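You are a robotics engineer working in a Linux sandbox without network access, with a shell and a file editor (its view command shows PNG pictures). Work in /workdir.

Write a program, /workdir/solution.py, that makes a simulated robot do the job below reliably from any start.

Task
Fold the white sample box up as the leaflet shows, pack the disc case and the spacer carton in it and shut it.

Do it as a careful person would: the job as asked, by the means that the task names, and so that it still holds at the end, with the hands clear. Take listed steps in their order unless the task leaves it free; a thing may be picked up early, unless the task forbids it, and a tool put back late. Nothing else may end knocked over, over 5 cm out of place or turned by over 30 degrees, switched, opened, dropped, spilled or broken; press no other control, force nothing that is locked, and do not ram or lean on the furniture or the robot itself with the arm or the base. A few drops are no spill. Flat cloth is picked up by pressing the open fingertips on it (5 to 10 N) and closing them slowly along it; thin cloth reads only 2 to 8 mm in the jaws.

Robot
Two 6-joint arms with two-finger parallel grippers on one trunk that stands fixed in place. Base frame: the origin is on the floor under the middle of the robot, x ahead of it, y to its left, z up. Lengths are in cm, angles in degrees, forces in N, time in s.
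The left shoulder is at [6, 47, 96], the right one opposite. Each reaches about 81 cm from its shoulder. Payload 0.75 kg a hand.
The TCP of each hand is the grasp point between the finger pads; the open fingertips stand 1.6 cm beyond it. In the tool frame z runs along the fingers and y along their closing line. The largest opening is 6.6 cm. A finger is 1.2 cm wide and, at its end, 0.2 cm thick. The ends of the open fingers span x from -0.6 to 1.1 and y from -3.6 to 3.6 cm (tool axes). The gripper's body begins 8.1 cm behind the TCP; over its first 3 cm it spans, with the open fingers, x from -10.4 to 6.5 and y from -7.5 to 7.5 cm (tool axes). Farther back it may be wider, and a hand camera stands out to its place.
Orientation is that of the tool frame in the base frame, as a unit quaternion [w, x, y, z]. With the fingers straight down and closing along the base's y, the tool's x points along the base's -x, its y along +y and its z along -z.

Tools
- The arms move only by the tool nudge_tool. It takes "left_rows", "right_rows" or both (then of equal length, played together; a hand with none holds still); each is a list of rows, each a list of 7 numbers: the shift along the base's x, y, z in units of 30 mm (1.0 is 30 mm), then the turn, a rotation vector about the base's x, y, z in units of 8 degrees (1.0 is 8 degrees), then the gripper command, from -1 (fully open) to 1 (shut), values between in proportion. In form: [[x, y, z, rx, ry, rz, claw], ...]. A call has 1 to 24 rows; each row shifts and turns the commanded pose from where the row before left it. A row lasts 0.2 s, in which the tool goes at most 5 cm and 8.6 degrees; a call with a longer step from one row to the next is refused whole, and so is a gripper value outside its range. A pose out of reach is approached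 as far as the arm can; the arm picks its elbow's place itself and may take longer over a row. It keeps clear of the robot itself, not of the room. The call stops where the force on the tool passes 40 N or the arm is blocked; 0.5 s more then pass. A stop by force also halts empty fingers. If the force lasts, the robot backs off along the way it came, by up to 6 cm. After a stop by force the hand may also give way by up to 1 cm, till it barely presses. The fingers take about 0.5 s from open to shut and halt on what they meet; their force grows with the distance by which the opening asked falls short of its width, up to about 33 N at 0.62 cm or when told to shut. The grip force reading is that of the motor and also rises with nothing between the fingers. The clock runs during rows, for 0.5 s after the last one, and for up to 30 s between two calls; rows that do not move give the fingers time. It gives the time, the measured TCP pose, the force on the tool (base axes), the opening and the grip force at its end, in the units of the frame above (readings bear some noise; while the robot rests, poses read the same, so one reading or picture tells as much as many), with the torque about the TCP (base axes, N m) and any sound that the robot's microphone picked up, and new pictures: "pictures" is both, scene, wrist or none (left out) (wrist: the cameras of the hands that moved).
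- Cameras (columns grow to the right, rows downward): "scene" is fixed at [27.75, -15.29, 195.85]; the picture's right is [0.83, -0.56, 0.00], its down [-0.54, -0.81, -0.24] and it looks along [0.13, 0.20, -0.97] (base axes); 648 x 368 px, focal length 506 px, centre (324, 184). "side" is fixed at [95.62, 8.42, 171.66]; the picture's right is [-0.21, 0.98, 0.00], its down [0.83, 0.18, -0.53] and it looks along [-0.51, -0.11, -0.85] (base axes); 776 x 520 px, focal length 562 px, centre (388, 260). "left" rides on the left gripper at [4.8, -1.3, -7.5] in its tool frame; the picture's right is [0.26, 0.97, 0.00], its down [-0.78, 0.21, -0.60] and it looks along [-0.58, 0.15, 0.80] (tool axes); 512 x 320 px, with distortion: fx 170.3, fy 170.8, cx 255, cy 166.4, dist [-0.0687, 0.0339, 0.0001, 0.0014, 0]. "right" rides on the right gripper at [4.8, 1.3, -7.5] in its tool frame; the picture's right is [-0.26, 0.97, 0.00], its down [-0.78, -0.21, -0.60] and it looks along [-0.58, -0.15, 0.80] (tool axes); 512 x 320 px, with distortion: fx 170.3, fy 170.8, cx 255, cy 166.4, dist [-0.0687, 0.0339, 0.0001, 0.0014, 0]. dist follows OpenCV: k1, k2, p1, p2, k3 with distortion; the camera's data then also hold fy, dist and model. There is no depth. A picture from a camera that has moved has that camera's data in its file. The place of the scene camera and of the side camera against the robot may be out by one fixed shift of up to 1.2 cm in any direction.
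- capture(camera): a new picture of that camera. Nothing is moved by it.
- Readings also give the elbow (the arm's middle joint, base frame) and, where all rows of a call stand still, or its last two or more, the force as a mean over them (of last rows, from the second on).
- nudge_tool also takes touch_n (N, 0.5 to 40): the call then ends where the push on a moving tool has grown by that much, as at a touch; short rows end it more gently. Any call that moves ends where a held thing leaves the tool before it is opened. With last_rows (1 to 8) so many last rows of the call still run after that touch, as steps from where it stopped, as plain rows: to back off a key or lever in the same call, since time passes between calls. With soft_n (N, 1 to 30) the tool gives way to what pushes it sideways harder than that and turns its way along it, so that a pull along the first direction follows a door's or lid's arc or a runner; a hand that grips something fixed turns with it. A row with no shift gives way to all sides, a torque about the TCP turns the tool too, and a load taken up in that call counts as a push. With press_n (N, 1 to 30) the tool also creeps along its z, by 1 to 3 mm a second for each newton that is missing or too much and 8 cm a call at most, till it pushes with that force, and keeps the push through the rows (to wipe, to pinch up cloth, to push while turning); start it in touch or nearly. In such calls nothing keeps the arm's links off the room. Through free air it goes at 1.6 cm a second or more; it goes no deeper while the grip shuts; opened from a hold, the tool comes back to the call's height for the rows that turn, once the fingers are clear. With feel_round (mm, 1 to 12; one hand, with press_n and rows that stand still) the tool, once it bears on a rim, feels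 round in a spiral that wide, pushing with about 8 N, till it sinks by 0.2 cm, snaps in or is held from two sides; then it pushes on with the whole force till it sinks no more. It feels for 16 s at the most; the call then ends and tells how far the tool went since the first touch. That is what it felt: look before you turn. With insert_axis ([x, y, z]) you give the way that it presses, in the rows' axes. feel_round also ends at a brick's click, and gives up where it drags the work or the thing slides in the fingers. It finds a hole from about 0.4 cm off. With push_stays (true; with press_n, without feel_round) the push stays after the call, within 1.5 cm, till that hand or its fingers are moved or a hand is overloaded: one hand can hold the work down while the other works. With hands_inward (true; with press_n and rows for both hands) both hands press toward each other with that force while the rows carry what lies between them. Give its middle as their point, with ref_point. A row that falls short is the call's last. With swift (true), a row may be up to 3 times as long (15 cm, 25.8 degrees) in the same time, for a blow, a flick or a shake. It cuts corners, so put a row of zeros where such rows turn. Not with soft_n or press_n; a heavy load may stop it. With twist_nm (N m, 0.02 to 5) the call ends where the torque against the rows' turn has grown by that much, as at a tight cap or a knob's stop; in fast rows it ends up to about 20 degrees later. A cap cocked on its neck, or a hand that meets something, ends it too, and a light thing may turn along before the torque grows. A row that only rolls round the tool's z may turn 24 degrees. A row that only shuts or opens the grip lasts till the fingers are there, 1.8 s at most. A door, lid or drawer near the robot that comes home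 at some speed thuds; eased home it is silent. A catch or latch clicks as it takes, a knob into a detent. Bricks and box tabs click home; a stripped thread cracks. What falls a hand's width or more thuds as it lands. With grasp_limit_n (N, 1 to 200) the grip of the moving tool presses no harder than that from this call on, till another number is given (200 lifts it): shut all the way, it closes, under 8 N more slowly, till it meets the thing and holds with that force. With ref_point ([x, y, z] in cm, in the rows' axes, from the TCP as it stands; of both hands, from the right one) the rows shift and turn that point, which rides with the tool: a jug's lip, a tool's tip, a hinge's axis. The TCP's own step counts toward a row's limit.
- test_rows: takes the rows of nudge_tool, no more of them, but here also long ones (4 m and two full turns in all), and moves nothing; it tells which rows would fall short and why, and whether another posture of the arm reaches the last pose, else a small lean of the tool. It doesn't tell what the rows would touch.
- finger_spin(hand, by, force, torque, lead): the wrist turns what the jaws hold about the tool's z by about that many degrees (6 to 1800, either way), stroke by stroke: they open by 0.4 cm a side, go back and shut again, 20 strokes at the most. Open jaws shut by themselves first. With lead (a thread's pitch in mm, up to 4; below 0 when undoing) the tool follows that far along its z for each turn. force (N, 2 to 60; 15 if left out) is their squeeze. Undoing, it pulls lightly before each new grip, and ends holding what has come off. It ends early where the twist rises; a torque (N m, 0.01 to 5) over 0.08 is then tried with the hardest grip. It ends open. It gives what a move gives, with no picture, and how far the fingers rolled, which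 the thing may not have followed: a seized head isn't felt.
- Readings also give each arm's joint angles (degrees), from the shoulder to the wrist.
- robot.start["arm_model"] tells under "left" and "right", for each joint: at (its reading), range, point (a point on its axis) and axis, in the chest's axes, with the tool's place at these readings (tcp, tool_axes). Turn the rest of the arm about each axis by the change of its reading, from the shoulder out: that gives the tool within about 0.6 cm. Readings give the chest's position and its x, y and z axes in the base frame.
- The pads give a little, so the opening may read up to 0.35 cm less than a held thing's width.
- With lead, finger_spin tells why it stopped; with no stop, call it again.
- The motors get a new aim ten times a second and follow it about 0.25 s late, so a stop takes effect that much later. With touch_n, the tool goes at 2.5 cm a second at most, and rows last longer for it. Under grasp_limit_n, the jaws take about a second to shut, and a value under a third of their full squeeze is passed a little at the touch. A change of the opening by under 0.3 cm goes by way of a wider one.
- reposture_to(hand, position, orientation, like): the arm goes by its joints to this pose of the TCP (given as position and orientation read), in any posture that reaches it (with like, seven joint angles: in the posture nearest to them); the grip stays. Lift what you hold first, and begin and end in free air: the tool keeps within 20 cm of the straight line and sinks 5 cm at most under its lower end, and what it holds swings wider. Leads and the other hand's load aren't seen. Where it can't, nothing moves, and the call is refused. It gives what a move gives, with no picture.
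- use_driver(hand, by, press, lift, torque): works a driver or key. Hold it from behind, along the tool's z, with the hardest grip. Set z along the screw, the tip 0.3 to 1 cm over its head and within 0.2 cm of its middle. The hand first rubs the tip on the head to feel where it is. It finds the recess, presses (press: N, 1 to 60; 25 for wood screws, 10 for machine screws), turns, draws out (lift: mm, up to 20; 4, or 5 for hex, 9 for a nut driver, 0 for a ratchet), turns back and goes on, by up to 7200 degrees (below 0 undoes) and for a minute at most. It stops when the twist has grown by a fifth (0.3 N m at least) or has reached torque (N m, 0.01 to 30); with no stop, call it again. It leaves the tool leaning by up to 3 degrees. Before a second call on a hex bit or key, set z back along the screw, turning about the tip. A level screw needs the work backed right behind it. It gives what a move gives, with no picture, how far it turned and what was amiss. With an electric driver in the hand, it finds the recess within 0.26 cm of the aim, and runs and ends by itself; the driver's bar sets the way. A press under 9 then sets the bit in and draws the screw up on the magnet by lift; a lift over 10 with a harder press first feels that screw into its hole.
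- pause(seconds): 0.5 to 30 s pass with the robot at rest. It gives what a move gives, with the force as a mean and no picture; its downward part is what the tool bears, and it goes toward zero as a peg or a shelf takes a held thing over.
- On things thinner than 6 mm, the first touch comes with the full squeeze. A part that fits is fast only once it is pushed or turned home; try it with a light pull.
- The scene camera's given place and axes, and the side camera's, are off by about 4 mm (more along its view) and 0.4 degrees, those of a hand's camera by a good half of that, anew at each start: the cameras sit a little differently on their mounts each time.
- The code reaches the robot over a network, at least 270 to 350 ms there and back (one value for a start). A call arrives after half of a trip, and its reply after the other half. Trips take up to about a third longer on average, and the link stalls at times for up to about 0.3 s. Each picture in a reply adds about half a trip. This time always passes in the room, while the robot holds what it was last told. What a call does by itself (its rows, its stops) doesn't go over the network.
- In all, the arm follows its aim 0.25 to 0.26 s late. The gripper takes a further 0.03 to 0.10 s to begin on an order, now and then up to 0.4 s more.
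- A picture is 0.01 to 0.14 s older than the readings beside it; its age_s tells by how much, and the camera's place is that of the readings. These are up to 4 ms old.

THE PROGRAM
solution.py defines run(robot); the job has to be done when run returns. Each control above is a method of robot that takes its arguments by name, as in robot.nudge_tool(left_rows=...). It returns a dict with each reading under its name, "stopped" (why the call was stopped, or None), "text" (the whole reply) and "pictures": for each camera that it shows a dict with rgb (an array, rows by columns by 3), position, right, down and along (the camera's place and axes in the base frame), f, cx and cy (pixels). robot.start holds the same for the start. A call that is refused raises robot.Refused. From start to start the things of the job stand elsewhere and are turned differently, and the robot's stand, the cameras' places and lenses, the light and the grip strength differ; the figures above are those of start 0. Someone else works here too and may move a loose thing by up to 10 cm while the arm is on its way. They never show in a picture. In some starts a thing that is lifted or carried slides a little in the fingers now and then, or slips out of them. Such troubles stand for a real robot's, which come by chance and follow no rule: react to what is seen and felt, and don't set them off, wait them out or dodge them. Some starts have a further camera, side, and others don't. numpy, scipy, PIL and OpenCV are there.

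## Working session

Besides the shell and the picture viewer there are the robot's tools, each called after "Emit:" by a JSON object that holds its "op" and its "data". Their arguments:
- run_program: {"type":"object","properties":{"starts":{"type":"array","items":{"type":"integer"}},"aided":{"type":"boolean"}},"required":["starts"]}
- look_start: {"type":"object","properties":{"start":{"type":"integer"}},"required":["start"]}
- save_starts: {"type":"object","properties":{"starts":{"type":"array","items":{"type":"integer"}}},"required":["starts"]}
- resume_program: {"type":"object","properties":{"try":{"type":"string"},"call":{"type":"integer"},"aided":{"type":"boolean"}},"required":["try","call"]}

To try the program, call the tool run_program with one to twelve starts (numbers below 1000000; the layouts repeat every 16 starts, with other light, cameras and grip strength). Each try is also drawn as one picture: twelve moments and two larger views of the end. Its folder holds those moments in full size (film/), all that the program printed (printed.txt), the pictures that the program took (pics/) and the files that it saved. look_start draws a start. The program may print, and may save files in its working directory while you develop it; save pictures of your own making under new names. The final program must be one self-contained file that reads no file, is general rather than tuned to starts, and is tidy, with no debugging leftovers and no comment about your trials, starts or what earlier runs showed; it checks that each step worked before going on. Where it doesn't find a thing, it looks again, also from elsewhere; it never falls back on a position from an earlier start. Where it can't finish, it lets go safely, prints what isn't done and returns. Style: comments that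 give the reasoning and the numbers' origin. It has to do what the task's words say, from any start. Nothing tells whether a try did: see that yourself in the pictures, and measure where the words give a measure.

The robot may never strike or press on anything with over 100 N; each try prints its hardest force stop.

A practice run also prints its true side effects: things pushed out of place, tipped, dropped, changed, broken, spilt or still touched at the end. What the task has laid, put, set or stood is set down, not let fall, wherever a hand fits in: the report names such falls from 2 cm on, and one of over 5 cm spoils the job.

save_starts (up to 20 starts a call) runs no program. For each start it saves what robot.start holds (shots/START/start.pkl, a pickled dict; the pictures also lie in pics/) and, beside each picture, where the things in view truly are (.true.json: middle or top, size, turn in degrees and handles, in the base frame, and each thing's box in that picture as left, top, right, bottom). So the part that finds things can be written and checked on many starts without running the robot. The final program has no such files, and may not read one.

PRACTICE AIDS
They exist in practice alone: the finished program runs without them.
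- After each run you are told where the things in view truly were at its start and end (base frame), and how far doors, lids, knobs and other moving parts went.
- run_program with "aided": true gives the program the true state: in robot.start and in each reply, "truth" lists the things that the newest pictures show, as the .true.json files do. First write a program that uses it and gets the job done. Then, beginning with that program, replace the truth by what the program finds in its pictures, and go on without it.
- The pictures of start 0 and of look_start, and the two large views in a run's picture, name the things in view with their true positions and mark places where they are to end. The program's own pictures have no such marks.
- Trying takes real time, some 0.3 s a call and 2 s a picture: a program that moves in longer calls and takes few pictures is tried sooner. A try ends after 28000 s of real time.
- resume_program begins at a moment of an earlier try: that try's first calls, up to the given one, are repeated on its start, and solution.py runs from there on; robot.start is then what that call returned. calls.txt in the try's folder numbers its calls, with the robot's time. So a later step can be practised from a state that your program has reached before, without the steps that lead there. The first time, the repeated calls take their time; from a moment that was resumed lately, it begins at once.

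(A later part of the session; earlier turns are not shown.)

Emit:
{"op": "run_program", "data": {"starts": [7], "aided": true}}

```text
start 7: the program ran to its end; ended at 17 s after 10 calls; force stops 0; side effects: none; picture: runs/002_start7/film.png
truly, at the start (base frame, cm): white sample box middle [37.6, 20.0, 74.1], turned 59.0 degrees; disc case middle [53.0, -5.6, 75.1], turned -59.0 degrees; white sample box inside top [37.5, 20.1, 74.3], turned 59.0 degrees; spacer carton middle [61.5, 8.3, 75.1], turned 128.0 degrees; white sample box right back ear middle [33.7, 36.1, 74.1], turned to 0.0 degrees (shut 90.0, open 0.0); leaflet middle [50.7, 47.8, 87.3], turned -47.0 degrees; white sample box back wall middle [27.6, 26.1, 74.1], turned to -0.0 degrees (shut 90.0, open 0.0); white sample box right side middle [43.7, 30.1, 74.1], turned to 0.0 degrees (shut 90.0, open 0.0); white sample box left side middle [31.6, 10.0, 74.1], turned to 0.0 degrees (shut 90.0, open 0.0); white sample box left front ear middle [41.6, 4.0, 74.1], turned to -0.0 degrees (shut 90.0, open 0.0); white sample box right lid wing middle [23.2, 41.2, 74.1], turned to 0.0 degrees (shut 90.0, open 0.0); white sample box lid middle [18.0, 31.9, 74.1], turned to 0.0 degrees (shut 90.0, open 0.0); white sample box left back ear middle [21.6, 16.1, 74.1], turned to 0.0 degrees (shut 90.0, open 0.0); white sample box right front ear middle [53.7, 24.0, 74.1], turned to -0.0 degrees (shut 90.0, open 0.0); white sample box front wall middle [47.7, 14.0, 74.1], turned to -0.0 degrees (shut 90.0, open 0.0); white sample box left lid wing middle [12.2, 22.9, 74.1], turned to 0.0 degrees (shut 90.0, open 0.0)
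truly, at the end (base frame, cm): white sample box middle [37.6, 20.0, 74.1], turned 59.0 degrees; disc case middle [53.0, -5.6, 75.1], turned -59.0 degrees; white sample box inside top [37.5, 20.1, 74.3], turned 59.0 degrees; spacer carton middle [61.5, 8.3, 75.1], turned 128.0 degrees; leaflet middle [50.7, 47.8, 87.3], turned -47.0 degrees; white sample box right side middle [43.7, 30.1, 74.1], turned to 0.0 degrees (shut 90.0, open 0.0); white sample box right front ear middle [53.7, 24.0, 74.1], turned to -0.0 degrees (shut 90.0, open 0.0); white sample box right back ear middle [33.7, 36.1, 74.1], turned to 0.0 degrees (shut 90.0, open 0.0); white sample box front wall middle [47.7, 14.0, 74.1], turned to -0.0 degrees (shut 90.0, open 0.0); white sample box wall top middle [50.1, 12.5, 74.1], turned to -0.0 degrees (shut 90.0, open 0.0); white sample box inner wall middle [52.6, 11.0, 74.1], turned to -0.0 degrees (shut 90.0, open 0.0); white sample box back wall middle [27.6, 26.1, 74.1], turned to -0.0 degrees (shut 90.0, open 0.0); white sample box right lid wing middle [23.2, 41.2, 74.1], turned to 0.0 degrees (shut 90.0, open 0.0); white sample box left side middle [31.6, 10.0, 74.1], turned to 0.0 degrees (shut 90.0, open 0.0); white sample box left front ear middle [41.6, 4.0, 74.1], turned to -0.0 degrees (shut 90.0, open 0.0); white sample box lid middle [18.0, 31.9, 74.1], turned to 0.0 degrees (shut 90.0, open 0.0)
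truly, parts that move: white sample box right back ear turns from 90 (shut) to 0 (open) degrees: 0 at the start, 0 to 0 on the way, 0 at the end; white sample box back wall turns from 90 (shut) to 0 (open) degrees: -0 at the start, -0 to -0 on the way, -0 at the end; white sample box right side turns from 90 (shut) to 0 (open) degrees: 0 at the start, 0 to 0 on the way, 0 at the end; white sample box left side turns from 90 (shut) to 0 (open) degrees: 0 at the start, 0 to 0 on the way, 0 at the end; white sample box left front ear turns from 90 (shut) to 0 (open) degrees: -0 at the start, -0 to -0 on the way, -0 at the end; white sample box right lid wing turns from 90 (shut) to 0 (open) degrees: 0 at the start, 0 to 0 on the way, 0 at the end; white sample box lid turns from 90 (shut) to 0 (open) degrees: 0 at the start, 0 to 0 on the way, 0 at the end; white sample box left back ear turns from 90 (shut) to 0 (open) degrees: 0 at the start, 0 to 0 on the way, 0 at the end
 -0.3, -0.9]
left_moment: [0.02, 0.05, 0.02]
left_opening: 6.6
left_grip_force: 0.0
left_joint angles: [-6.1, -4.5, 0.0, 129.5, -15.2, 42.6, 32.0]
left_elbow: [9.59, 47.4, 126.4]
right_position: [28.16, -6.23, 105.29]
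right_orientation: [-0.004, -0.003, 1.0, -0.006]
right_force: [0.8, -0.2, -0.5]
right_moment: [0.05, -0.07, 0.0]
right_opening: 6.6
right_grip_force: 0.2
right_joint angles: [61.4, 22.4, 0.0, 60.3, 0.1, 98.2, 61.1]
right_elbow: [14.1, -32.09, 121.51]
left joints allow a turn about the tool's z of: [200.0, -140.0]
chest position: [-0.0, -0.01, 95.98]
chest axes: [[1.0, 0.0, 0.0], [0.0, 1.0, 0.0], [0.0, 0.0, 1.0]]
cmd [38.33440091 54.09451946 90.14466921] [0.13039986980485718, -0.2399103574052183, 0.9591830846238347, 0.07353029672238601]
t: 14.6
left_position: [38.82, 49.2, 86.54]
left_orientation: [0.135, -0.24, 0.959, 0.071]
left_force: [-0.2, 0.3, 2.1]
left_moment: [-0.02, 0.09, 0.03]
left_opening: 6.6
left_grip_force: 0.1
left_joint angles: [3.7, 0.8, 0.0, 131.9, -20.9, 36.9, 47.5]
left_elbow: [12.3, 46.59, 125.9]
right_position: [28.16, -6.23, 105.29]
right_orientation: [-0.004, -0.003, 1.0, -0.006]
right_force: [-0.4, -0.4, -0.1]
right_moment: [0.08, -0.06, 0.01]
right_opening: 6.6
right_grip_force: 0.1
right_joint angles: [61.4, 22.4, 0.0, 60.3, 0.1, 98.2, 61.1]
right_elbow: [14.1, -32.09, 121.51]
left joints allow a turn about the tool's z of: [220.0, -120.0]
chest position: [-0.0, -0.01, 95.98]
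chest axes: [[1.0, 0.0, 0.0], [0.0, 1.0, 0.0], [0.0, 0.0, 1.0]]
cmd [38.90959739 49.16158902 86.1029683 ] [0.13039986980485718, -0.2399103574052183, 0.9591830846238347, 0.07353029672238601]
t: 16.6
left_position: [50.54, 36.18, 86.05]
left_orientation: [0.132, -0.236, 0.96, 0.075]
left_force: [-1.9, 1.6, 0.2]
left_moment: [0.02, -0.07, -0.03]
left_opening: 6.6
left_grip_force: 0.1
left_joint angles: [20.4, 23.7, 0.0, 98.5, -20.0, 51.7, 59.6]
left_elbow: [22.41, 40.9, 121.11]
right_position: [28.16, -6.24, 105.3]
right_orientation: [-0.004, -0.003, 1.0, -0.006]
right_force: [-0.3, -0.7, -1.0]
right_moment: [0.03, -0.04, 0.0]
right_opening: 6.6
right_grip_force: 0.0
right_joint angles: [61.4, 22.4, 0.0, 60.3, 0.1, 98.2, 61.1]
right_elbow: [14.1, -32.09, 121.51]
left joints allow a turn about the tool's z of: [230.0, -110.0]
chest position: [-0.0, -0.01, 95.98]
chest axes: [[1.0, 0.0, 0.0], [0.0, 1.0, 0.0], [0.0, 0.0, 1.0]]
cmd [51.18556787 35.99722239 86.1029683 ] [0.13039986980485718, -0.2399103574052183, 0.9591830846238347, 0.07353029672238601]
```

```bash
cd /workdir; ls -R runs/002_start7 | head -60; cat runs/002_start7/calls.txt; python3 -c "
import cv2,glob,numpy as np
fs=sorted(glob.glob('runs/002_start7/pics/*left.png'))[1:]
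ims=[cv2.imread(f)[::-1,::-1] for f in fs]
cv2.imwrite('dev/a.png',np.vstack([np.hstack(ims[j:j+2]) for j in range(0,len(ims)-1,2)]))
"
```

```text
runs/002_start7:
calls.txt
film
film.png
pics
printed.txt
solution.py

runs/002_start7/film:
00_0s.png
01_0s.png
02_6s.png
03_6s.png
04_6s.png
05_6s.png
06_12s.png
07_12s.png
08_12s.png
09_12s.png
10_17s.png
11_17s.png

runs/002_start7/pics:
000_left.json
000_left.png
000_right.json
000_right.png
000_scene.json
000_scene.png
000_side.json
000_side.png
001_left.json
001_left.png
002_left.json
002_left.png
003_left.json
003_left.png
005_left.json
005_left.png
006_left.json
006_left.png
007_left.json
007_left.png
008_left.json
008_left.png
010_left.json
010_left.png
011_left.json
011_left.png
012_left.json
012_left.png
1 2.3 s nudge_tool
2 3.9 s nudge_tool
3 5.5 s nudge_tool
4 7.1 s nudge_tool
5 8.4 s nudge_tool
6 10.0 s nudge_tool
7 11.6 s nudge_tool
8 13.2 s nudge_tool
9 14.6 s nudge_tool
10 16.6 s nudge_tool
```

View /workdir/dev/a.png

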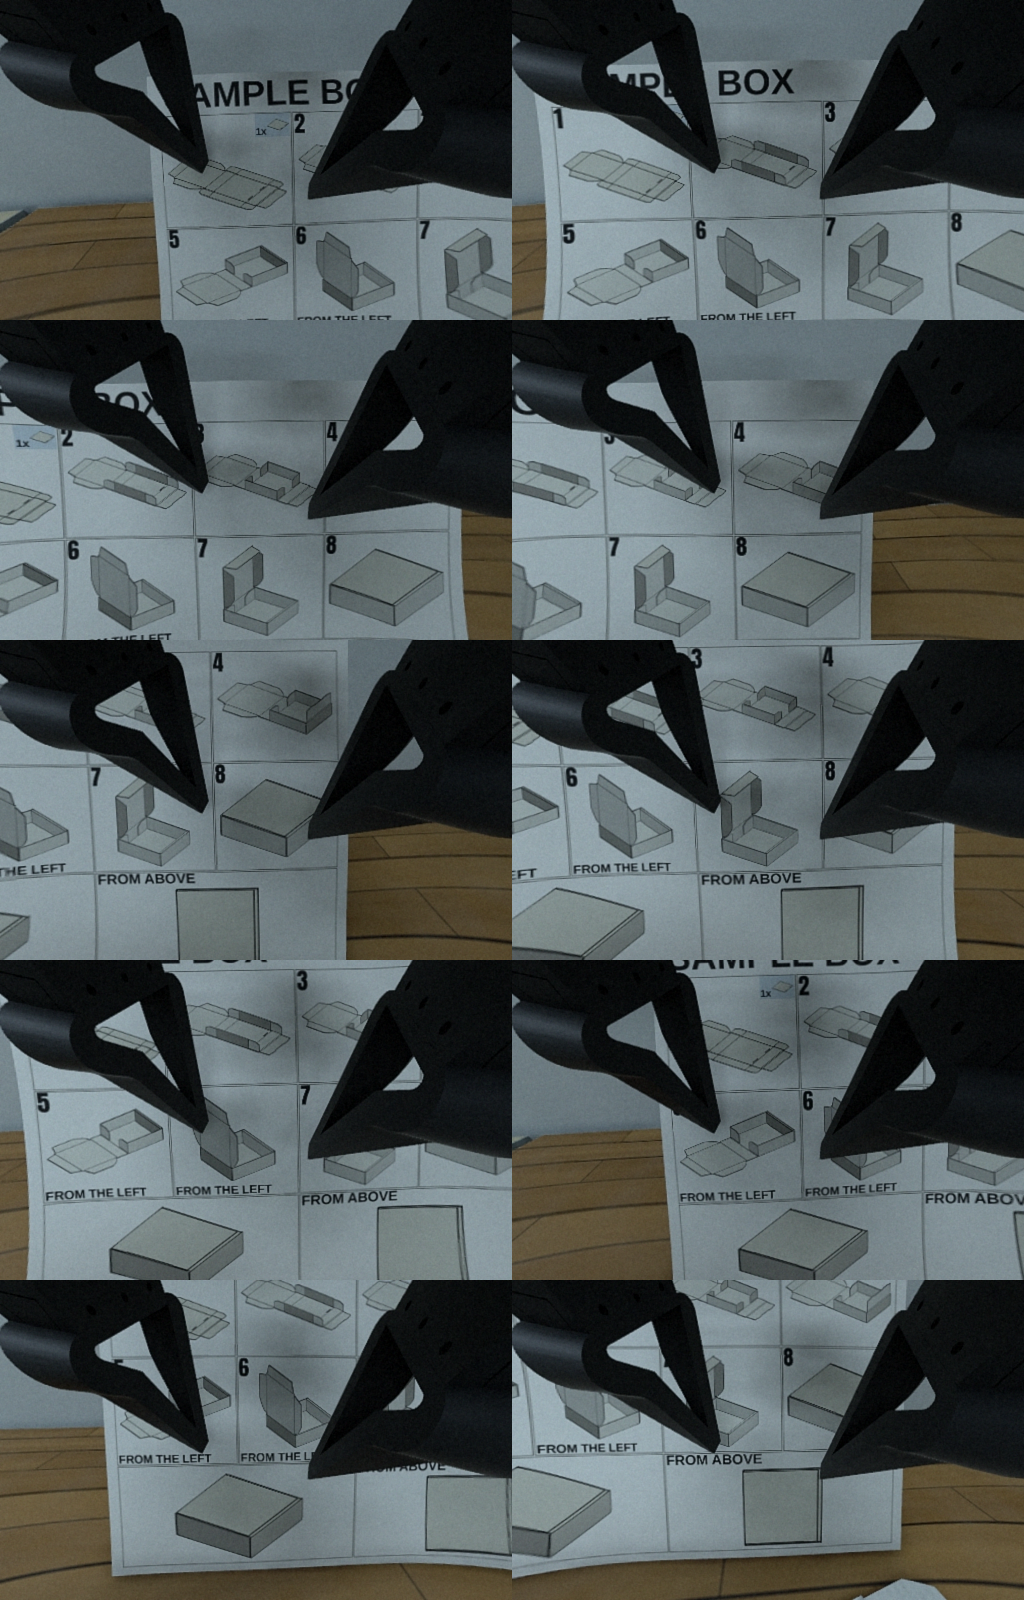

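View /workdir/runs/002_start7/film.png

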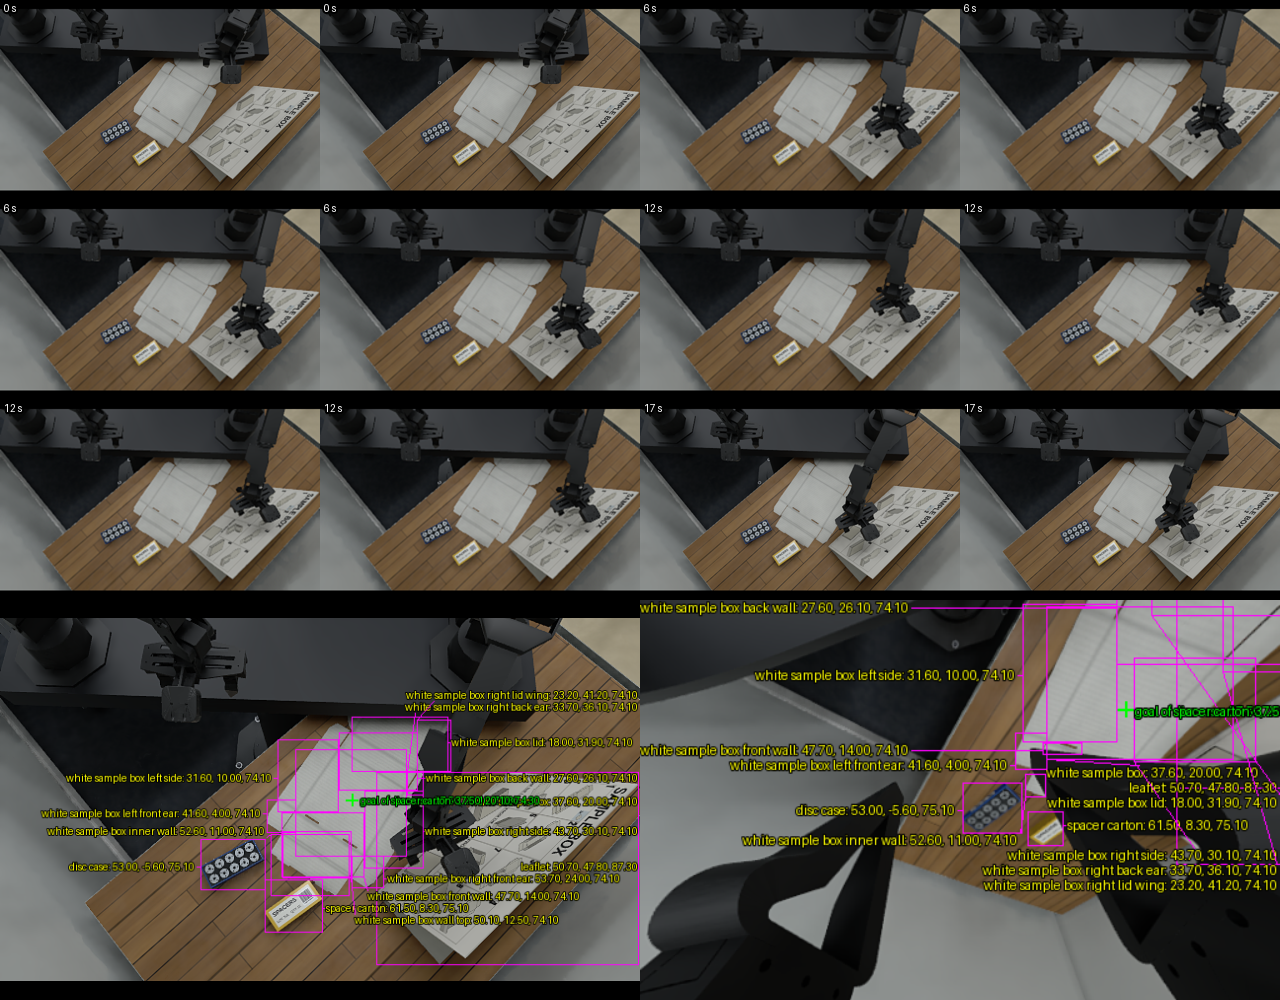

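```bash
cd /workdir; python3 -c "
import cv2,glob,numpy as np
a=cv2.imread('dev/a.png')
def c(x,y,w=140,h=110):
    im=a[y:y+h,x:x+w].astype(np.float32); im=np.clip(im*1.7,0,255).astype(np.uint8)
    return cv2.resize(im,None,fx=3.5,fy=3.5,interpolation=cv2.INTER_CUBIC)
P=[c(555,110),c(170,980) ,c(690,650),c(205,645),c(40,1090),c(690,215),c(80,765),c(325,535),c(690,110)]
cv2.imwrite('dev/b.png',np.vstack([np.hstack(P[j:j+3]) for j in range(0,9,3)]))
"
```

```text
(no output)
```

View /workdir/dev/b.png

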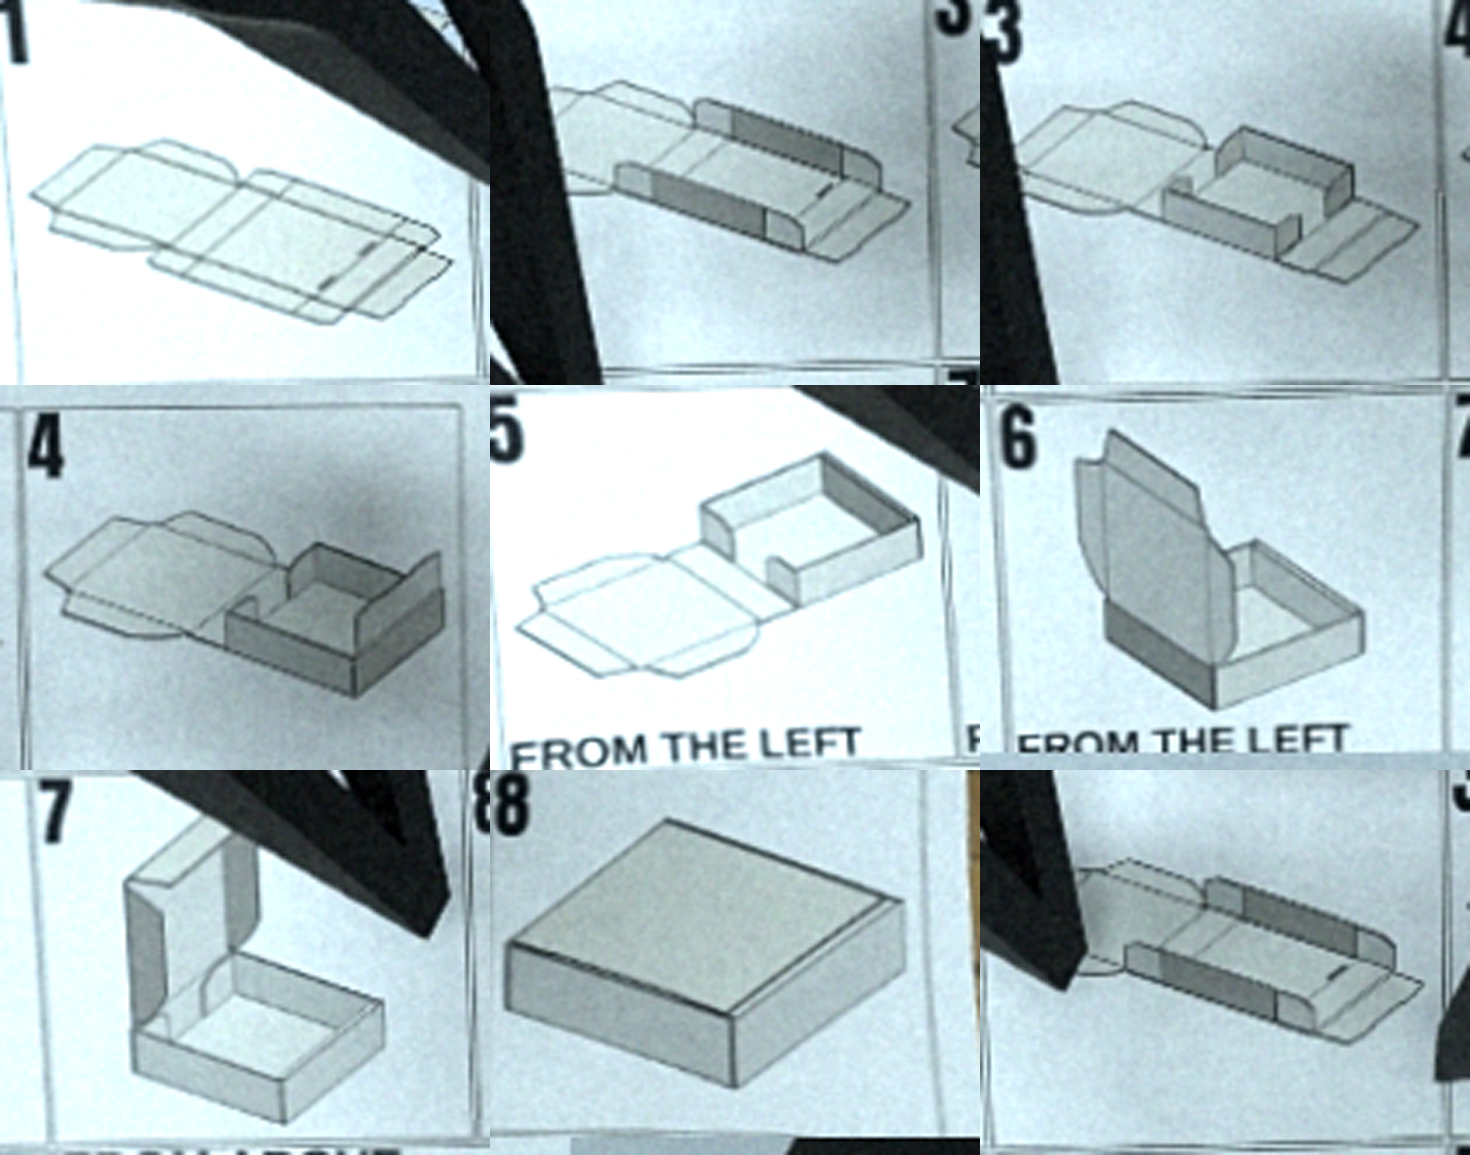

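```bash
cd /workdir; cat > dev/geom.py <<'EOF'
import json,os,numpy as np,collections
acc=collections.defaultdict(list)
for i in range(16):
    T={}
    for c in ['scene','side','left','right']:
        p=f'shots/{i}/pics/000_{c}.true.json'
        if os.path.exists(p):
            for t in json.load(open(p))['things']: T[t['name']]=t
    b=T['white sample box']; c=np.array(b['centre'])
    # yaw from long baselines
    A=T.get('white sample box lid') or T['white sample box back wall']; B=T['white sample box front wall']
    d=np.array(A['centre'])-np.array(B['centre']); yaw=np.arctan2(d[1],d[0])-np.pi/2
    R=np.array([[np.cos(yaw),-np.sin(yaw),0],[np.sin(yaw),np.cos(yaw),0],[0,0,1]])
    for n,t in T.items():
        if not n.startswith('white'): continue
        for k in ['centre','pivot','top']:
            if k in t: acc[n,k].append((np.array(t[k])-c)@R)
        if 'handles' in t:
            for j,h in enumerate(t['handles']): acc[n,'h%d'%j].append((np.array(h)-c)@R)
        if 'axis' in t: acc[n,'axis'].append(np.array(t['axis'])@R); acc[n,'so'].append(t['shut_open'])
for k in sorted(acc): print(k,len(acc[k]),np.mean(acc[k],0).round(2),np.std(acc[k],0).round(2))
EOF
python3 dev/geom.py
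cat > dev/rect.py <<'EOF'
import json,os,numpy as np,cv2,pickle
outs=[]
for i,cam in [(13,'scene'),(9,'side'),(8,'scene'),(5,'side')]:
    s=pickle.load(open(f'shots/{i}/start.pkl','rb')); P=s['pictures'][cam]
    T={t['name']:t for t in json.load(open(f'shots/{i}/pics/000_scene.true.json'))['things']}
    c=np.array(T['white sample box']['centre']);d=np.array(T['white sample box lid']['centre'])-np.array(T['white sample box front wall']['centre']); yaw=np.arctan2(d[1],d[0])-np.pi/2
    R=np.array([[np.cos(yaw),-np.sin(yaw),0],[np.sin(yaw),np.cos(yaw),0],[0,0,1]])
    ys,xs=np.meshgrid(np.arange(-25,42,1/11),np.arange(-18,18,1/11))
    W=np.stack([xs,ys,0*xs+.15],-1)@R.T+c-P['position']
    z=W@P['along']; u=W@P['right']/z*P['f']+P['cx']; v=W@P['down']/z*P['f']+P['cy']
    outs.append(cv2.remap(P['rgb'][...,::-1],u.astype('f'),v.astype('f'),cv2.INTER_CUBIC))
cv2.imwrite('dev/a.png',np.vstack([np.hstack(outs[:2]),np.hstack(outs[2:])]))
EOF
python3 dev/rect.py
```

```text
('white sample box', 'centre') 16 [0. 0. 0.] [0. 0. 0.]
('white sample box back wall', 'axis') 16 [ 1. -0.  0.] [0. 0. 0.]
('white sample box back wall', 'centre') 16 [ 0.02 11.73  0.  ] [0.04 0.04 0.  ]
('white sample box back wall', 'pivot') 16 [0.03 9.17 0.  ] [0.04 0.03 0.  ]
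('white sample box back wall', 'so') 16 [90.  0.] [0. 0.]
('white sample box front wall', 'axis') 16 [-1.  0.  0.] [0. 0. 0.]
('white sample box front wall', 'centre') 16 [  0.03 -11.71   0.  ] [0.04 0.03 0.  ]
('white sample box front wall', 'pivot') 16 [ 0.01 -9.15  0.  ] [0.03 0.05 0.  ]
('white sample box front wall', 'so') 16 [90.  0.] [0. 0.]
('white sample box inner wall', 'axis') 12 [-1.  0.  0.] [0. 0. 0.]
('white sample box inner wall', 'centre') 12 [  0.   -17.44   0.  ] [0.05 0.03 0.  ]
('white sample box inner wall', 'h0') 12 [  0.02 -19.17   0.  ] [0.04 0.04 0.  ]
('white sample box inner wall', 'pivot') 12 [ 1.000e-02 -1.493e+01  0.000e+00] [0.04 0.04 0.  ]
('white sample box inner wall', 'so') 12 [90.  0.] [0. 0.]
('white sample box inside', 'top') 16 [0.03 0.17 0.2 ] [0.03 0.04 0.  ]
('white sample box left back ear', 'axis') 14 [ 1. -0.  0.] [0. 0. 0.]
('white sample box left back ear', 'centre') 14 [-11.68  11.68   0.  ] [0.04 0.03 0.  ]
('white sample box left back ear', 'h0') 14 [-10.65  13.89   0.  ] [0.03 0.04 0.  ]
('white sample box left back ear', 'pivot') 14 [-11.75   8.83   0.  ] [0.03 0.04 0.  ]
('white sample box left back ear', 'so') 14 [90.  0.] [0. 0.]
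('white sample box left front ear', 'axis') 13 [-1.  0.  0.] [0. 0. 0.]
('white sample box left front ear', 'centre') 13 [-11.68 -11.72   0.  ] [0.04 0.04 0.  ]
('white sample box left front ear', 'h0') 13 [-10.68 -14.01   0.  ] [0.05 0.04 0.  ]
('white sample box left front ear', 'pivot') 13 [-11.76  -8.8    0.  ] [0.04 0.04 0.  ]
('white sample box left front ear', 'so') 13 [90.  0.] [0. 0.]
('white sample box left lid wing', 'axis') 11 [0. 1. 0.] [0. 0. 0.]
('white sample box left lid wing', 'centre') 11 [-10.67  23.28   0.  ] [0.04 0.03 0.  ]
('white sample box left lid wing', 'h0') 11 [-12.18  24.45   0.  ] [0.05 0.03 0.  ]
('white sample box left lid wing', 'pivot') 11 [-8.68 22.94  0.  ] [0.05 0.04 0.  ]
('white sample box left lid wing', 'so') 11 [90.  0.] [0. 0.]
('white sample box left side', 'axis') 15 [0. 1. 0.] [0. 0. 0.]
('white sample box left side', 'centre') 15 [-1.17e+01  1.00e-02  0.00e+00] [0.05 0.04 0.  ]
('white sample box left side', 'pivot') 15 [-9.14  0.01  0.  ] [0.04 0.04 0.  ]
('white sample box left side', 'so') 15 [90.  0.] [0. 0.]
('white sample box lid', 'axis') 16 [ 1. -0.  0.] [0. 0. 0.]
('white sample box lid', 'centre') 16 [ 0.03 22.94  0.  ] [0.04 0.05 0.  ]
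('white sample box lid', 'pivot') 16 [ 0.02 14.27  0.  ] [0.04 0.04 0.  ]
('white sample box lid', 'so') 16 [90.  0.] [0. 0.]
('white sample box right back ear', 'axis') 15 [ 1. -0.  0.] [0. 0. 0.]
('white sample box right back ear', 'centre') 15 [11.72 11.69  0.  ] [0.05 0.04 0.  ]
('white sample box right back ear', 'h0') 15 [11.3  13.88  0.  ] [0.05 0.04 0.  ]
('white sample box right back ear', 'pivot') 15 [11.81  8.82  0.  ] [0.05 0.05 0.  ]
('white sample box right back ear', 'so') 15 [90.  0.] [0. 0.]
('white sample box right front ear', 'axis') 14 [-1.  0.  0.] [0. 0. 0.]
('white sample box right front ear', 'centre') 14 [ 11.72 -11.74   0.  ] [0.03 0.04 0.  ]
('white sample box right front ear', 'h0') 14 [ 11.29 -14.02   0.  ] [0.04 0.03 0.  ]
('white sample box right front ear', 'pivot') 14 [11.79 -8.82  0.  ] [0.04 0.03 0.  ]
('white sample box right front ear', 'so') 14 [90.  0.] [0. 0.]
('white sample box right lid wing', 'axis') 10 [-0. -1.  0.] [0. 0. 0.]
('white sample box right lid wing', 'centre') 10 [10.7  23.26  0.  ] [0.05 0.03 0.  ]
('white sample box right lid wing', 'h0') 10 [12.24 24.44  0.  ] [0.03 0.03 0.  ]
('white sample box right lid wing', 'pivot') 10 [ 8.72 22.94  0.  ] [0.04 0.03 0.  ]
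('white sample box right lid wing', 'so') 10 [90.  0.] [0. 0.]
('white sample box right side', 'axis') 15 [-0. -1.  0.] [0. 0. 0.]
('white sample box right side', 'centre') 15 [11.72  0.    0.  ] [0.04 0.04 0.  ]
('white sample box right side', 'pivot') 15 [ 9.18 -0.    0.  ] [0.05 0.03 0.  ]
('white sample box right side', 'so') 15 [90.  0.] [0. 0.]
('white sample box wall top', 'axis') 15 [-1.  0.  0.] [0. 0. 0.]
('white sample box wall top', 'centre') 15 [ 1.000e-02 -1.462e+01  0.000e+00] [0.05 0.03 0.  ]
('white sample box wall top', 'pivot') 15 [  0.02 -14.24   0.  ] [0.04 0.04 0.  ]
('white sample box wall top', 'so') 15 [90.  0.] [0. 0.]
```

View /workdir/dev/a.png

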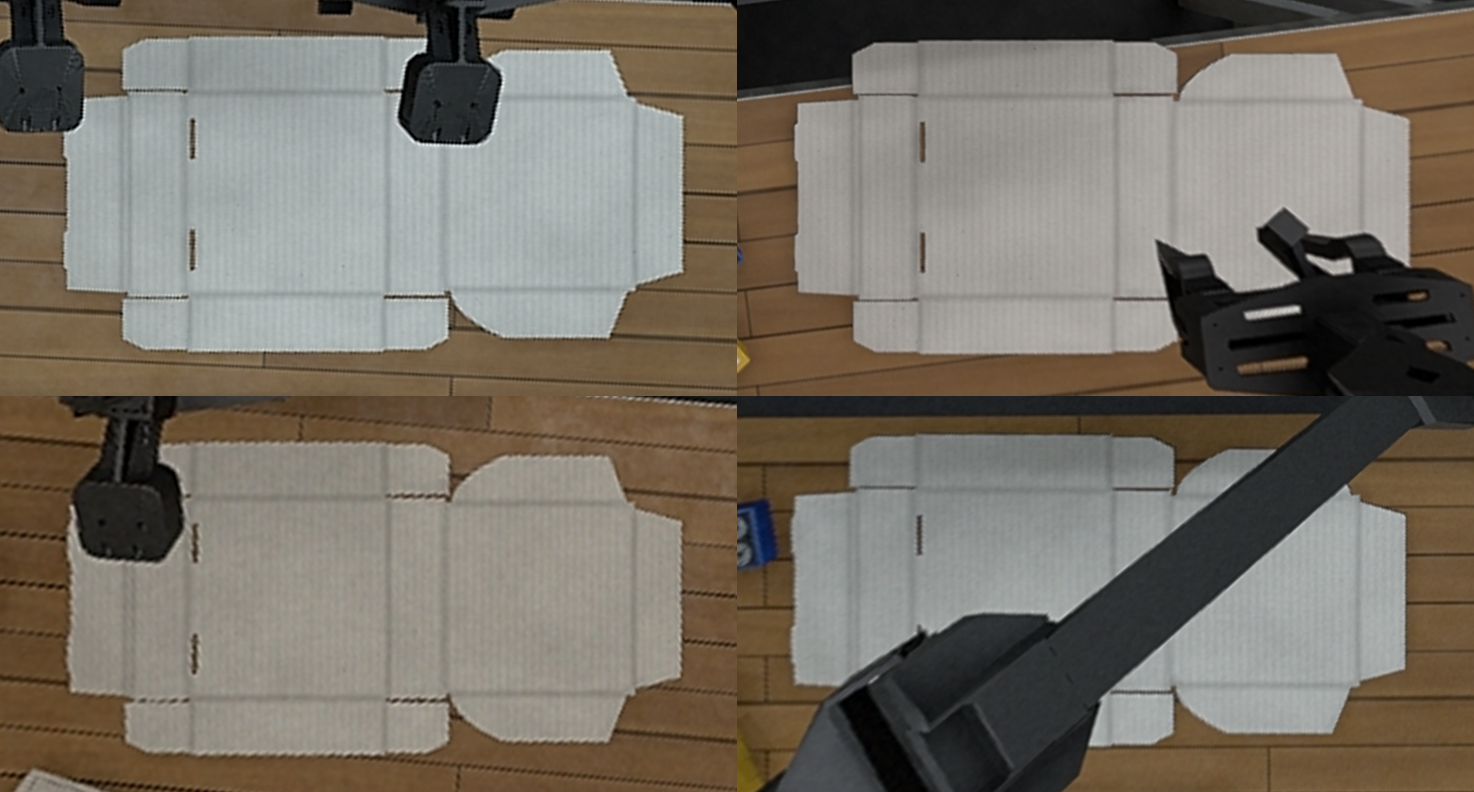

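```bash
cd /workdir; cat > dev/lib0.py <<'EOF'
import numpy as np, cv2, time, pickle
from scipy.spatial.transform import Rotation as Rot
np.set_printoptions(precision=2,suppress=True,linewidth=200)
def q2R(q): return Rot.from_quat([q[1],q[2],q[3],q[0]]).as_matrix()
def R2q(R):
    q=Rot.from_matrix(R).as_quat(); return [float(q[3]),float(q[0]),float(q[1]),float(q[2])]
def unit(v): v=np.array(v,float); return v/np.linalg.norm(v)
def rot(axis,deg): return Rot.from_rotvec(unit(axis)*np.radians(deg)).as_matrix()
def rv(R): return np.degrees(Rot.from_matrix(R).as_rotvec())
def frame(z,y):
    z=unit(z); y=np.array(y,float); y=unit(y-z*(y@z)); return np.array([np.cross(y,z),y,z]).T
DOWN=frame([0,0,-1],[0,1,0])
class Bot:
    def __init__(s,robot):
        s.r=robot; s.last=robot.start
        s.p={h:np.array(s.last[h+'_position']) for h in('left','right')}
        s.R={h:q2R(s.last[h+'_orientation']) for h in('left','right')}
        s.g={h:-1. for h in('left','right')}
        s.T={}
        s.take(s.last)
    def take(s,r):
        s.last=r
        for t in r.get('truth') or []: s.T[t['name'].replace('white sample box','box').replace('box ','')]=t
    def pos(s,h): return np.array(s.last[h+'_position'])
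    def ori(s,h): return q2R(s.last[h+'_orientation'])
    def F(s,h): return np.array(s.last[h+'_force'])
    def sync(s,h): s.p[h]=s.pos(h); s.R[h]=s.ori(h)
    def show(s,h,tag=''):
        r=s.last
        print(tag,h,'t',r['t'],'pos',s.pos(h),'err',s.pos(h)-s.p[h],'rerr',rv(s.ori(h)@s.R[h].T),'F',s.F(h),'M',r[h+'_moment'],'op',r[h+'_opening'],r[h+'_grip_force'],'stop',r['stopped'])
    def rows(s,h,way,step=4,rstep=8):
        rows=[]
        for p,R,g in way:
            p=s.p[h] if p is None else np.array(p,float); R=s.R[h] if R is None else R; g=s.g[h] if g is None else g
            d=p-s.p[h]; w=rv(R@s.R[h].T)
            n=int(max(1,np.ceil(np.linalg.norm(d)/step-1e-6),np.ceil(np.linalg.norm(w)/rstep-1e-6)))
            rows+=[[float(x) for x in list(d/n/3)+list(w/n/8)+[g]] for _ in range(n)]
            s.p[h],s.R[h],s.g[h]=p,R,g
        return rows
    def path(s,h,way,step=4,rstep=8,pictures='none',**kw):
        rows=s.rows(h,way,step,rstep)
        for i in range(0,len(rows),24):
            r=s.r.nudge_tool(**{h+'_rows':rows[i:i+24]},pictures=pictures if i+24>=len(rows) else 'none',**kw); s.take(r)
            if r['stopped']: break
        return r
    def move(s,h,p=None,R=None,g=None,**kw): return s.path(h,[(p,R,g)],**kw)
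    def by(s,h,d,**kw): return s.move(h,s.p[h]+np.array(d,float),**kw)
    def cap(s,c):
        r=s.r.capture(camera=c)
        for t in r.get('truth') or []: s.T[t['name'].replace('white sample box','box').replace('box ','')]=t
        return r
    def angles(s):
        return {k:round(t['now']) for k,t in s.T.items() if 'now' in t and abs(t['now'])>0.5}
EOF
cat > dev/e.py <<'EOF'
def run(robot):
    b=Bot(robot); h='left'
    b.move(h,[48,46,90],DOWN,1); b.show(h)
    for i in range(3): b.by(h,[0,0,0]); b.show(h,'zero')
    for i in range(6): b.by(h,[0.1,0,0]); b.show(h,'x+.1')
    for i in range(6): b.by(h,[-0.1,0,0]); b.show(h,'x-.1')
    for i in range(6): b.by(h,[0,0.1,0]); b.show(h,'y+.1')
    for i in range(6): b.by(h,[0,0,-0.1]); b.show(h,'z-.1')
    b.move(h,[48,46,79]); b.show(h)
    r=b.move(h,[48,46,73],step=.5,touch_n=3); b.show(h,'touch'); print(r['text']); print(r.keys())
    b.sync(h)
    for i in range(2): b.by(h,[0,0,0]); b.show(h,'zero')
    for i in range(6): b.by(h,[0,0,-0.2]); b.show(h,'z-.2')
    for i in range(10): b.by(h,[0,0,0.2]); b.show(h,'z+.2')
    b.by(h,[0,0,3]); b.show(h)
    r=b.by(h,[0,0,-5],step=.25,touch_n=1); b.show(h,'touch'); b.sync(h)
    r=b.by(h,[0,0,0]); b.show(h,'zero')
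    r=b.path(h,[(None,None,None)]*6,press_n=6,push_stays=True); print(r['text']); b.show(h)
    r=robot.pause(seconds=1); b.take(r); b.show(h)
    b.by(h,[0,0,3]); b.show(h)
    b.sync(h)
    b.move(h,[45,14,98],DOWN,-1); b.show(h)
    # gripper portraits
    camT=np.array([[0.26,0.97,0],[-0.78,0.21,-0.6],[-0.58,0.15,0.8]]).T
    U,_,V=np.linalg.svd(camT); camT=U@V
    b.move('right',[42,-12,96],DOWN,-1); b.show('right')
    along=unit([0,-1,0]); down=np.array([0,0,1.]); R=np.array([np.cross(down,along),down,along]).T@camT.T
    b.move(h,np.array([42,8,99])-R@np.array([4.8,-1.3,-7.5])+[0,6,-0],R); b.show(h)
    b.by(h,[0,-8,0],pictures='wrist'); b.show(h)
    b.move('right',None,rot([0,0,1],90)@DOWN,-1); b.show('right'); b.cap('left')
    b.move('right',None,None,1);b.move('right',None,None,1); b.show('right'); b.cap('left'); b.cap('right'); b.cap('scene'); b.cap('side')
EOF
cat dev/lib0.py dev/e.py > solution.py
```

```text
(no output)
```

Emit:
{"op": "run_program", "data": {"starts": [9], "aided": true}}

```text
start 9: the program ran to its end; ended at 79 s after 66 calls; force stops 0; side effects: none; picture: runs/003_start9/film.png
truly, at the start (base frame, cm): white sample box middle [39.9, 0.0, 74.1], turned -7.0 degrees; disc case middle [37.9, -31.0, 75.1], turned -148.0 degrees; white sample box inside top [39.9, 0.2, 74.3], turned -7.0 degrees; spacer carton middle [52.0, -32.1, 75.1], turned -54.0 degrees; white sample box left side middle [28.3, 1.5, 74.1], turned to -0.0 degrees (shut 90.0, open 0.0); white sample box back wall middle [41.3, 11.7, 74.1], turned to -0.0 degrees (shut 90.0, open 0.0); white sample box left back ear middle [29.7, 13.0, 74.1], turned to 0.0 degrees (shut 90.0, open 0.0); white sample box front wall middle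 [38.5, -11.6, 74.1], turned to -0.0 degrees (shut 90.0, open 0.0); white sample box left front ear middle [26.9, -10.2, 74.1], turned to -0.0 degrees (shut 90.0, open 0.0); white sample box right side middle [51.5, -1.4, 74.1], turned to 0.0 degrees (shut 90.0, open 0.0); white sample box wall top middle [38.1, -14.5, 74.1], turned to -0.0 degrees (shut 90.0, open 0.0); white sample box right back ear middle [52.9, 10.2, 74.1], turned to 0.0 degrees (shut 90.0, open 0.0); white sample box inner wall middle [37.8, -17.3, 74.1], turned to -0.0 degrees (shut 90.0, open 0.0); white sample box lid middle [42.7, 22.8, 74.1], turned to 0.0 degrees (shut 90.0, open 0.0); white sample box left lid wing middle [32.1, 24.4, 74.1], turned to 0.0 degrees (shut 90.0, open 0.0); white sample box right front ear middle [50.1, -13.0, 74.1], turned to -0.0 degrees (shut 90.0, open 0.0)
truly, at the end (base frame, cm): white sample box middle [39.9, 0.0, 74.1], turned -7.0 degrees; disc case middle [37.9, -31.0, 75.1], turned -148.0 degrees; white sample box inside top [39.9, 0.2, 74.3], turned -7.0 degrees; spacer carton middle [52.0, -32.1, 75.1], turned -54.0 degrees; white sample box front wall middle [38.5, -11.6, 74.1], turned to -0.0 degrees (shut 90.0, open 0.0); white sample box wall top middle [38.1, -14.5, 74.1], turned to -0.0 degrees (shut 90.0, open 0.0); white sample box inner wall middle [37.8, -17.3, 74.1], turned to -0.0 degrees (shut 90.0, open 0.0); white sample box right front ear middle [50.1, -13.0, 74.1], turned to -0.0 degrees (shut 90.0, open 0.0); white sample box right side middle [51.5, -1.4, 74.1], turned to 0.0 degrees (shut 90.0, open 0.0); white sample box left front ear middle [26.9, -10.2, 74.1], turned to -0.0 degrees (shut 90.0, open 0.0); white sample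 box back wall middle [41.3, 11.7, 74.1], turned to -0.0 degrees (shut 90.0, open 0.0); white sample box left side middle [28.3, 1.5, 74.1], turned to -0.0 degrees (shut 90.0, open 0.0); white sample box right back ear middle [52.9, 10.2, 74.1], turned to 0.0 degrees (shut 90.0, open 0.0); white sample box left back ear middle [29.7, 13.0, 74.1], turned to 0.0 degrees (shut 90.0, open 0.0); white sample box lid middle [42.7, 22.8, 74.1], turned to 0.0 degrees (shut 90.0, open 0.0); white sample box right lid wing middle [53.3, 21.9, 74.1], turned to 0.0 degrees (shut 90.0, open 0.0)
truly, parts that move: white sample box left side turns from 90 (shut) to 0 (open) degrees: -0 at the start, -0 to -0 on the way, -0 at the end; white sample box back wall turns from 90 (shut) to 0 (open) degrees: -0 at the start, -0 to -0 on the way, -0 at the end; white sample box left back ear turns from 90 (shut) to 0 (open) degrees: 0 at the start, 0 to 0 on the way, 0 at the end; white sample box front wall turns from 90 (shut) to 0 (open) degrees: -0 at the start, -0 to -0 on the way, -0 at the end; white sample box left front ear turns from 90 (shut) to 0 (open) degrees: -0 at the start, -0 to -0 on the way, -0 at the end; white sample box right side turns from 90 (shut) to 0 (open) degrees: 0 at the start, 0 to 0 on the way, 0 at the end; white sample box wall top turns from 90 (shut) to 0 (open) degrees: -0 at the start, -0 to -0 on the way, -0 at the end; white sample box right back ear turns from 90 (shut) to 0 (open) degrees: 0 at the start, 0 to 0 on the way, 0 at the end
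stop stopped in row 5 (left hand): the force on the tool changed by as much as was asked; the commanded pose now lies on the row's line, as far along as the tool got
zero left t 55.9 pos [47.9  46.09 78.56] err [0. 0. 0.] rerr [0. 0. 0.] F [-0.8 -0.3  0.2] M [-0.03, -0.03, -0.02] op 0.0 26.4 stop None
t: 57.9
left_position: [48.06, 46.11, 77.21]
left_orientation: [0.005, -0.003, 1.0, -0.008]
left_force: [-2.0, 0.4, 0.7]
left_mean force: [-1.28, -0.08, 0.93]
left_still pressing with: 6
left_moment: [-0.04, 0.07, -0.01]
left_opening: 0.0
left_grip_force: 25.8
left_joint angles: [0.8, 31.5, 0.0, 103.8, 1.3, 44.2, 0.2]
left_elbow: [26.71, 46.69, 118.51]
right_position: [46.65, -36.5, 98.36]
right_orientation: [-0.009, -0.002, 1.0, -0.003]
right_force: [-0.1, 0.4, -1.1]
right_mean force: [-0.09, -0.19, 0.33]
right_moment: [0.02, 0.02, -0.02]
right_opening: 6.61
right_grip_force: 0.0
right_joint angles: [14.5, 13.6, 0.0, 86.8, -0.1, 80.7, 14.3]
right_elbow: [18.38, -43.8, 123.81]
left joints allow a turn about the tool's z of: [170.0, -170.0]
chest position: [-0.02, 0.01, 96.0]
chest axes: [[1.0, 0.0, 0.0], [0.0, 1.0, 0.0], [0.0, 0.0, 1.0]]
 left t 57.9 pos [48.06 46.11 77.21] err [ 0.16  0.02 -1.35] rerr [ 0.   -0.11  0.  ] F [-2.   0.4  0.7] M [-0.04, 0.07, -0.01] op 0.0 25.8 stop None
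 left t 59.7 pos [48.11 46.09 76.16] err [ 0.21  0.   -2.4 ] rerr [ 0.   -0.23  0.  ] F [-0.3  0.   1.9] M [-0.03, 0.07, 0.01] op 0.0 25.6 stop None
 left t 60.7 pos [47.77 46.1  77.62] err [-0.13  0.01 -3.94] rerr [0.11 0.69 0.11] F [ 2.7 -0.7 -2.9] M [0.0, -0.04, 0.02] op 0.0 25.8 stop None
 left t 63.5 pos [45.35 13.96 98.64] err [ 0.35 -0.04  0.64] rerr [ 0.23 -0.69 -0.34] F [-4.2  3.8 -1.6] M [-0.05, -0.01, -0.02] op 6.61 0.1 stop None
 right t 65.7 pos [ 41.78 -12.2   95.93] err [-0.22 -0.2  -0.07] rerr [-0.34 -0.11  0.23] F [-4.  -2.6 -1.4] M [0.08, -0.05, 0.03] op 6.61 0.0 stop None
 left t 69.5 pos [42.41  5.09 98.9 ] err [0.37 0.08 0.4 ] rerr [-0.35  0.74 -0.43] F [-3.3  2.3  0.6] M [0.04, -0.02, 0.05] op 6.61 0.1 stop None
 left t 70.7 pos [42.38 -2.9  98.93] err [0.34 0.09 0.43] rerr [-0.72  1.09 -1.09] F [-3.9  2.5 -0.4] M [-0.01, 0.05, -0.02] op 6.61 0.1 stop None
 right t 74.0 pos [ 41.94 -12.16  95.89] err [-0.06 -0.16 -0.11] rerr [ 0.    0.81 -0.16] F [-3.2 -1.6 -0.5] M [-0.07, 0.01, 0.03] op 6.61 0.1 stop None
 right t 76.9 pos [ 41.93 -12.12  95.9 ] err [-0.07 -0.12 -0.1 ] rerr [ 0.16  0.97 -0.08] F [-3.9 -3.1 -2.1] M [0.03, -0.07, 0.03] op 0.0 26.1 stop None
```

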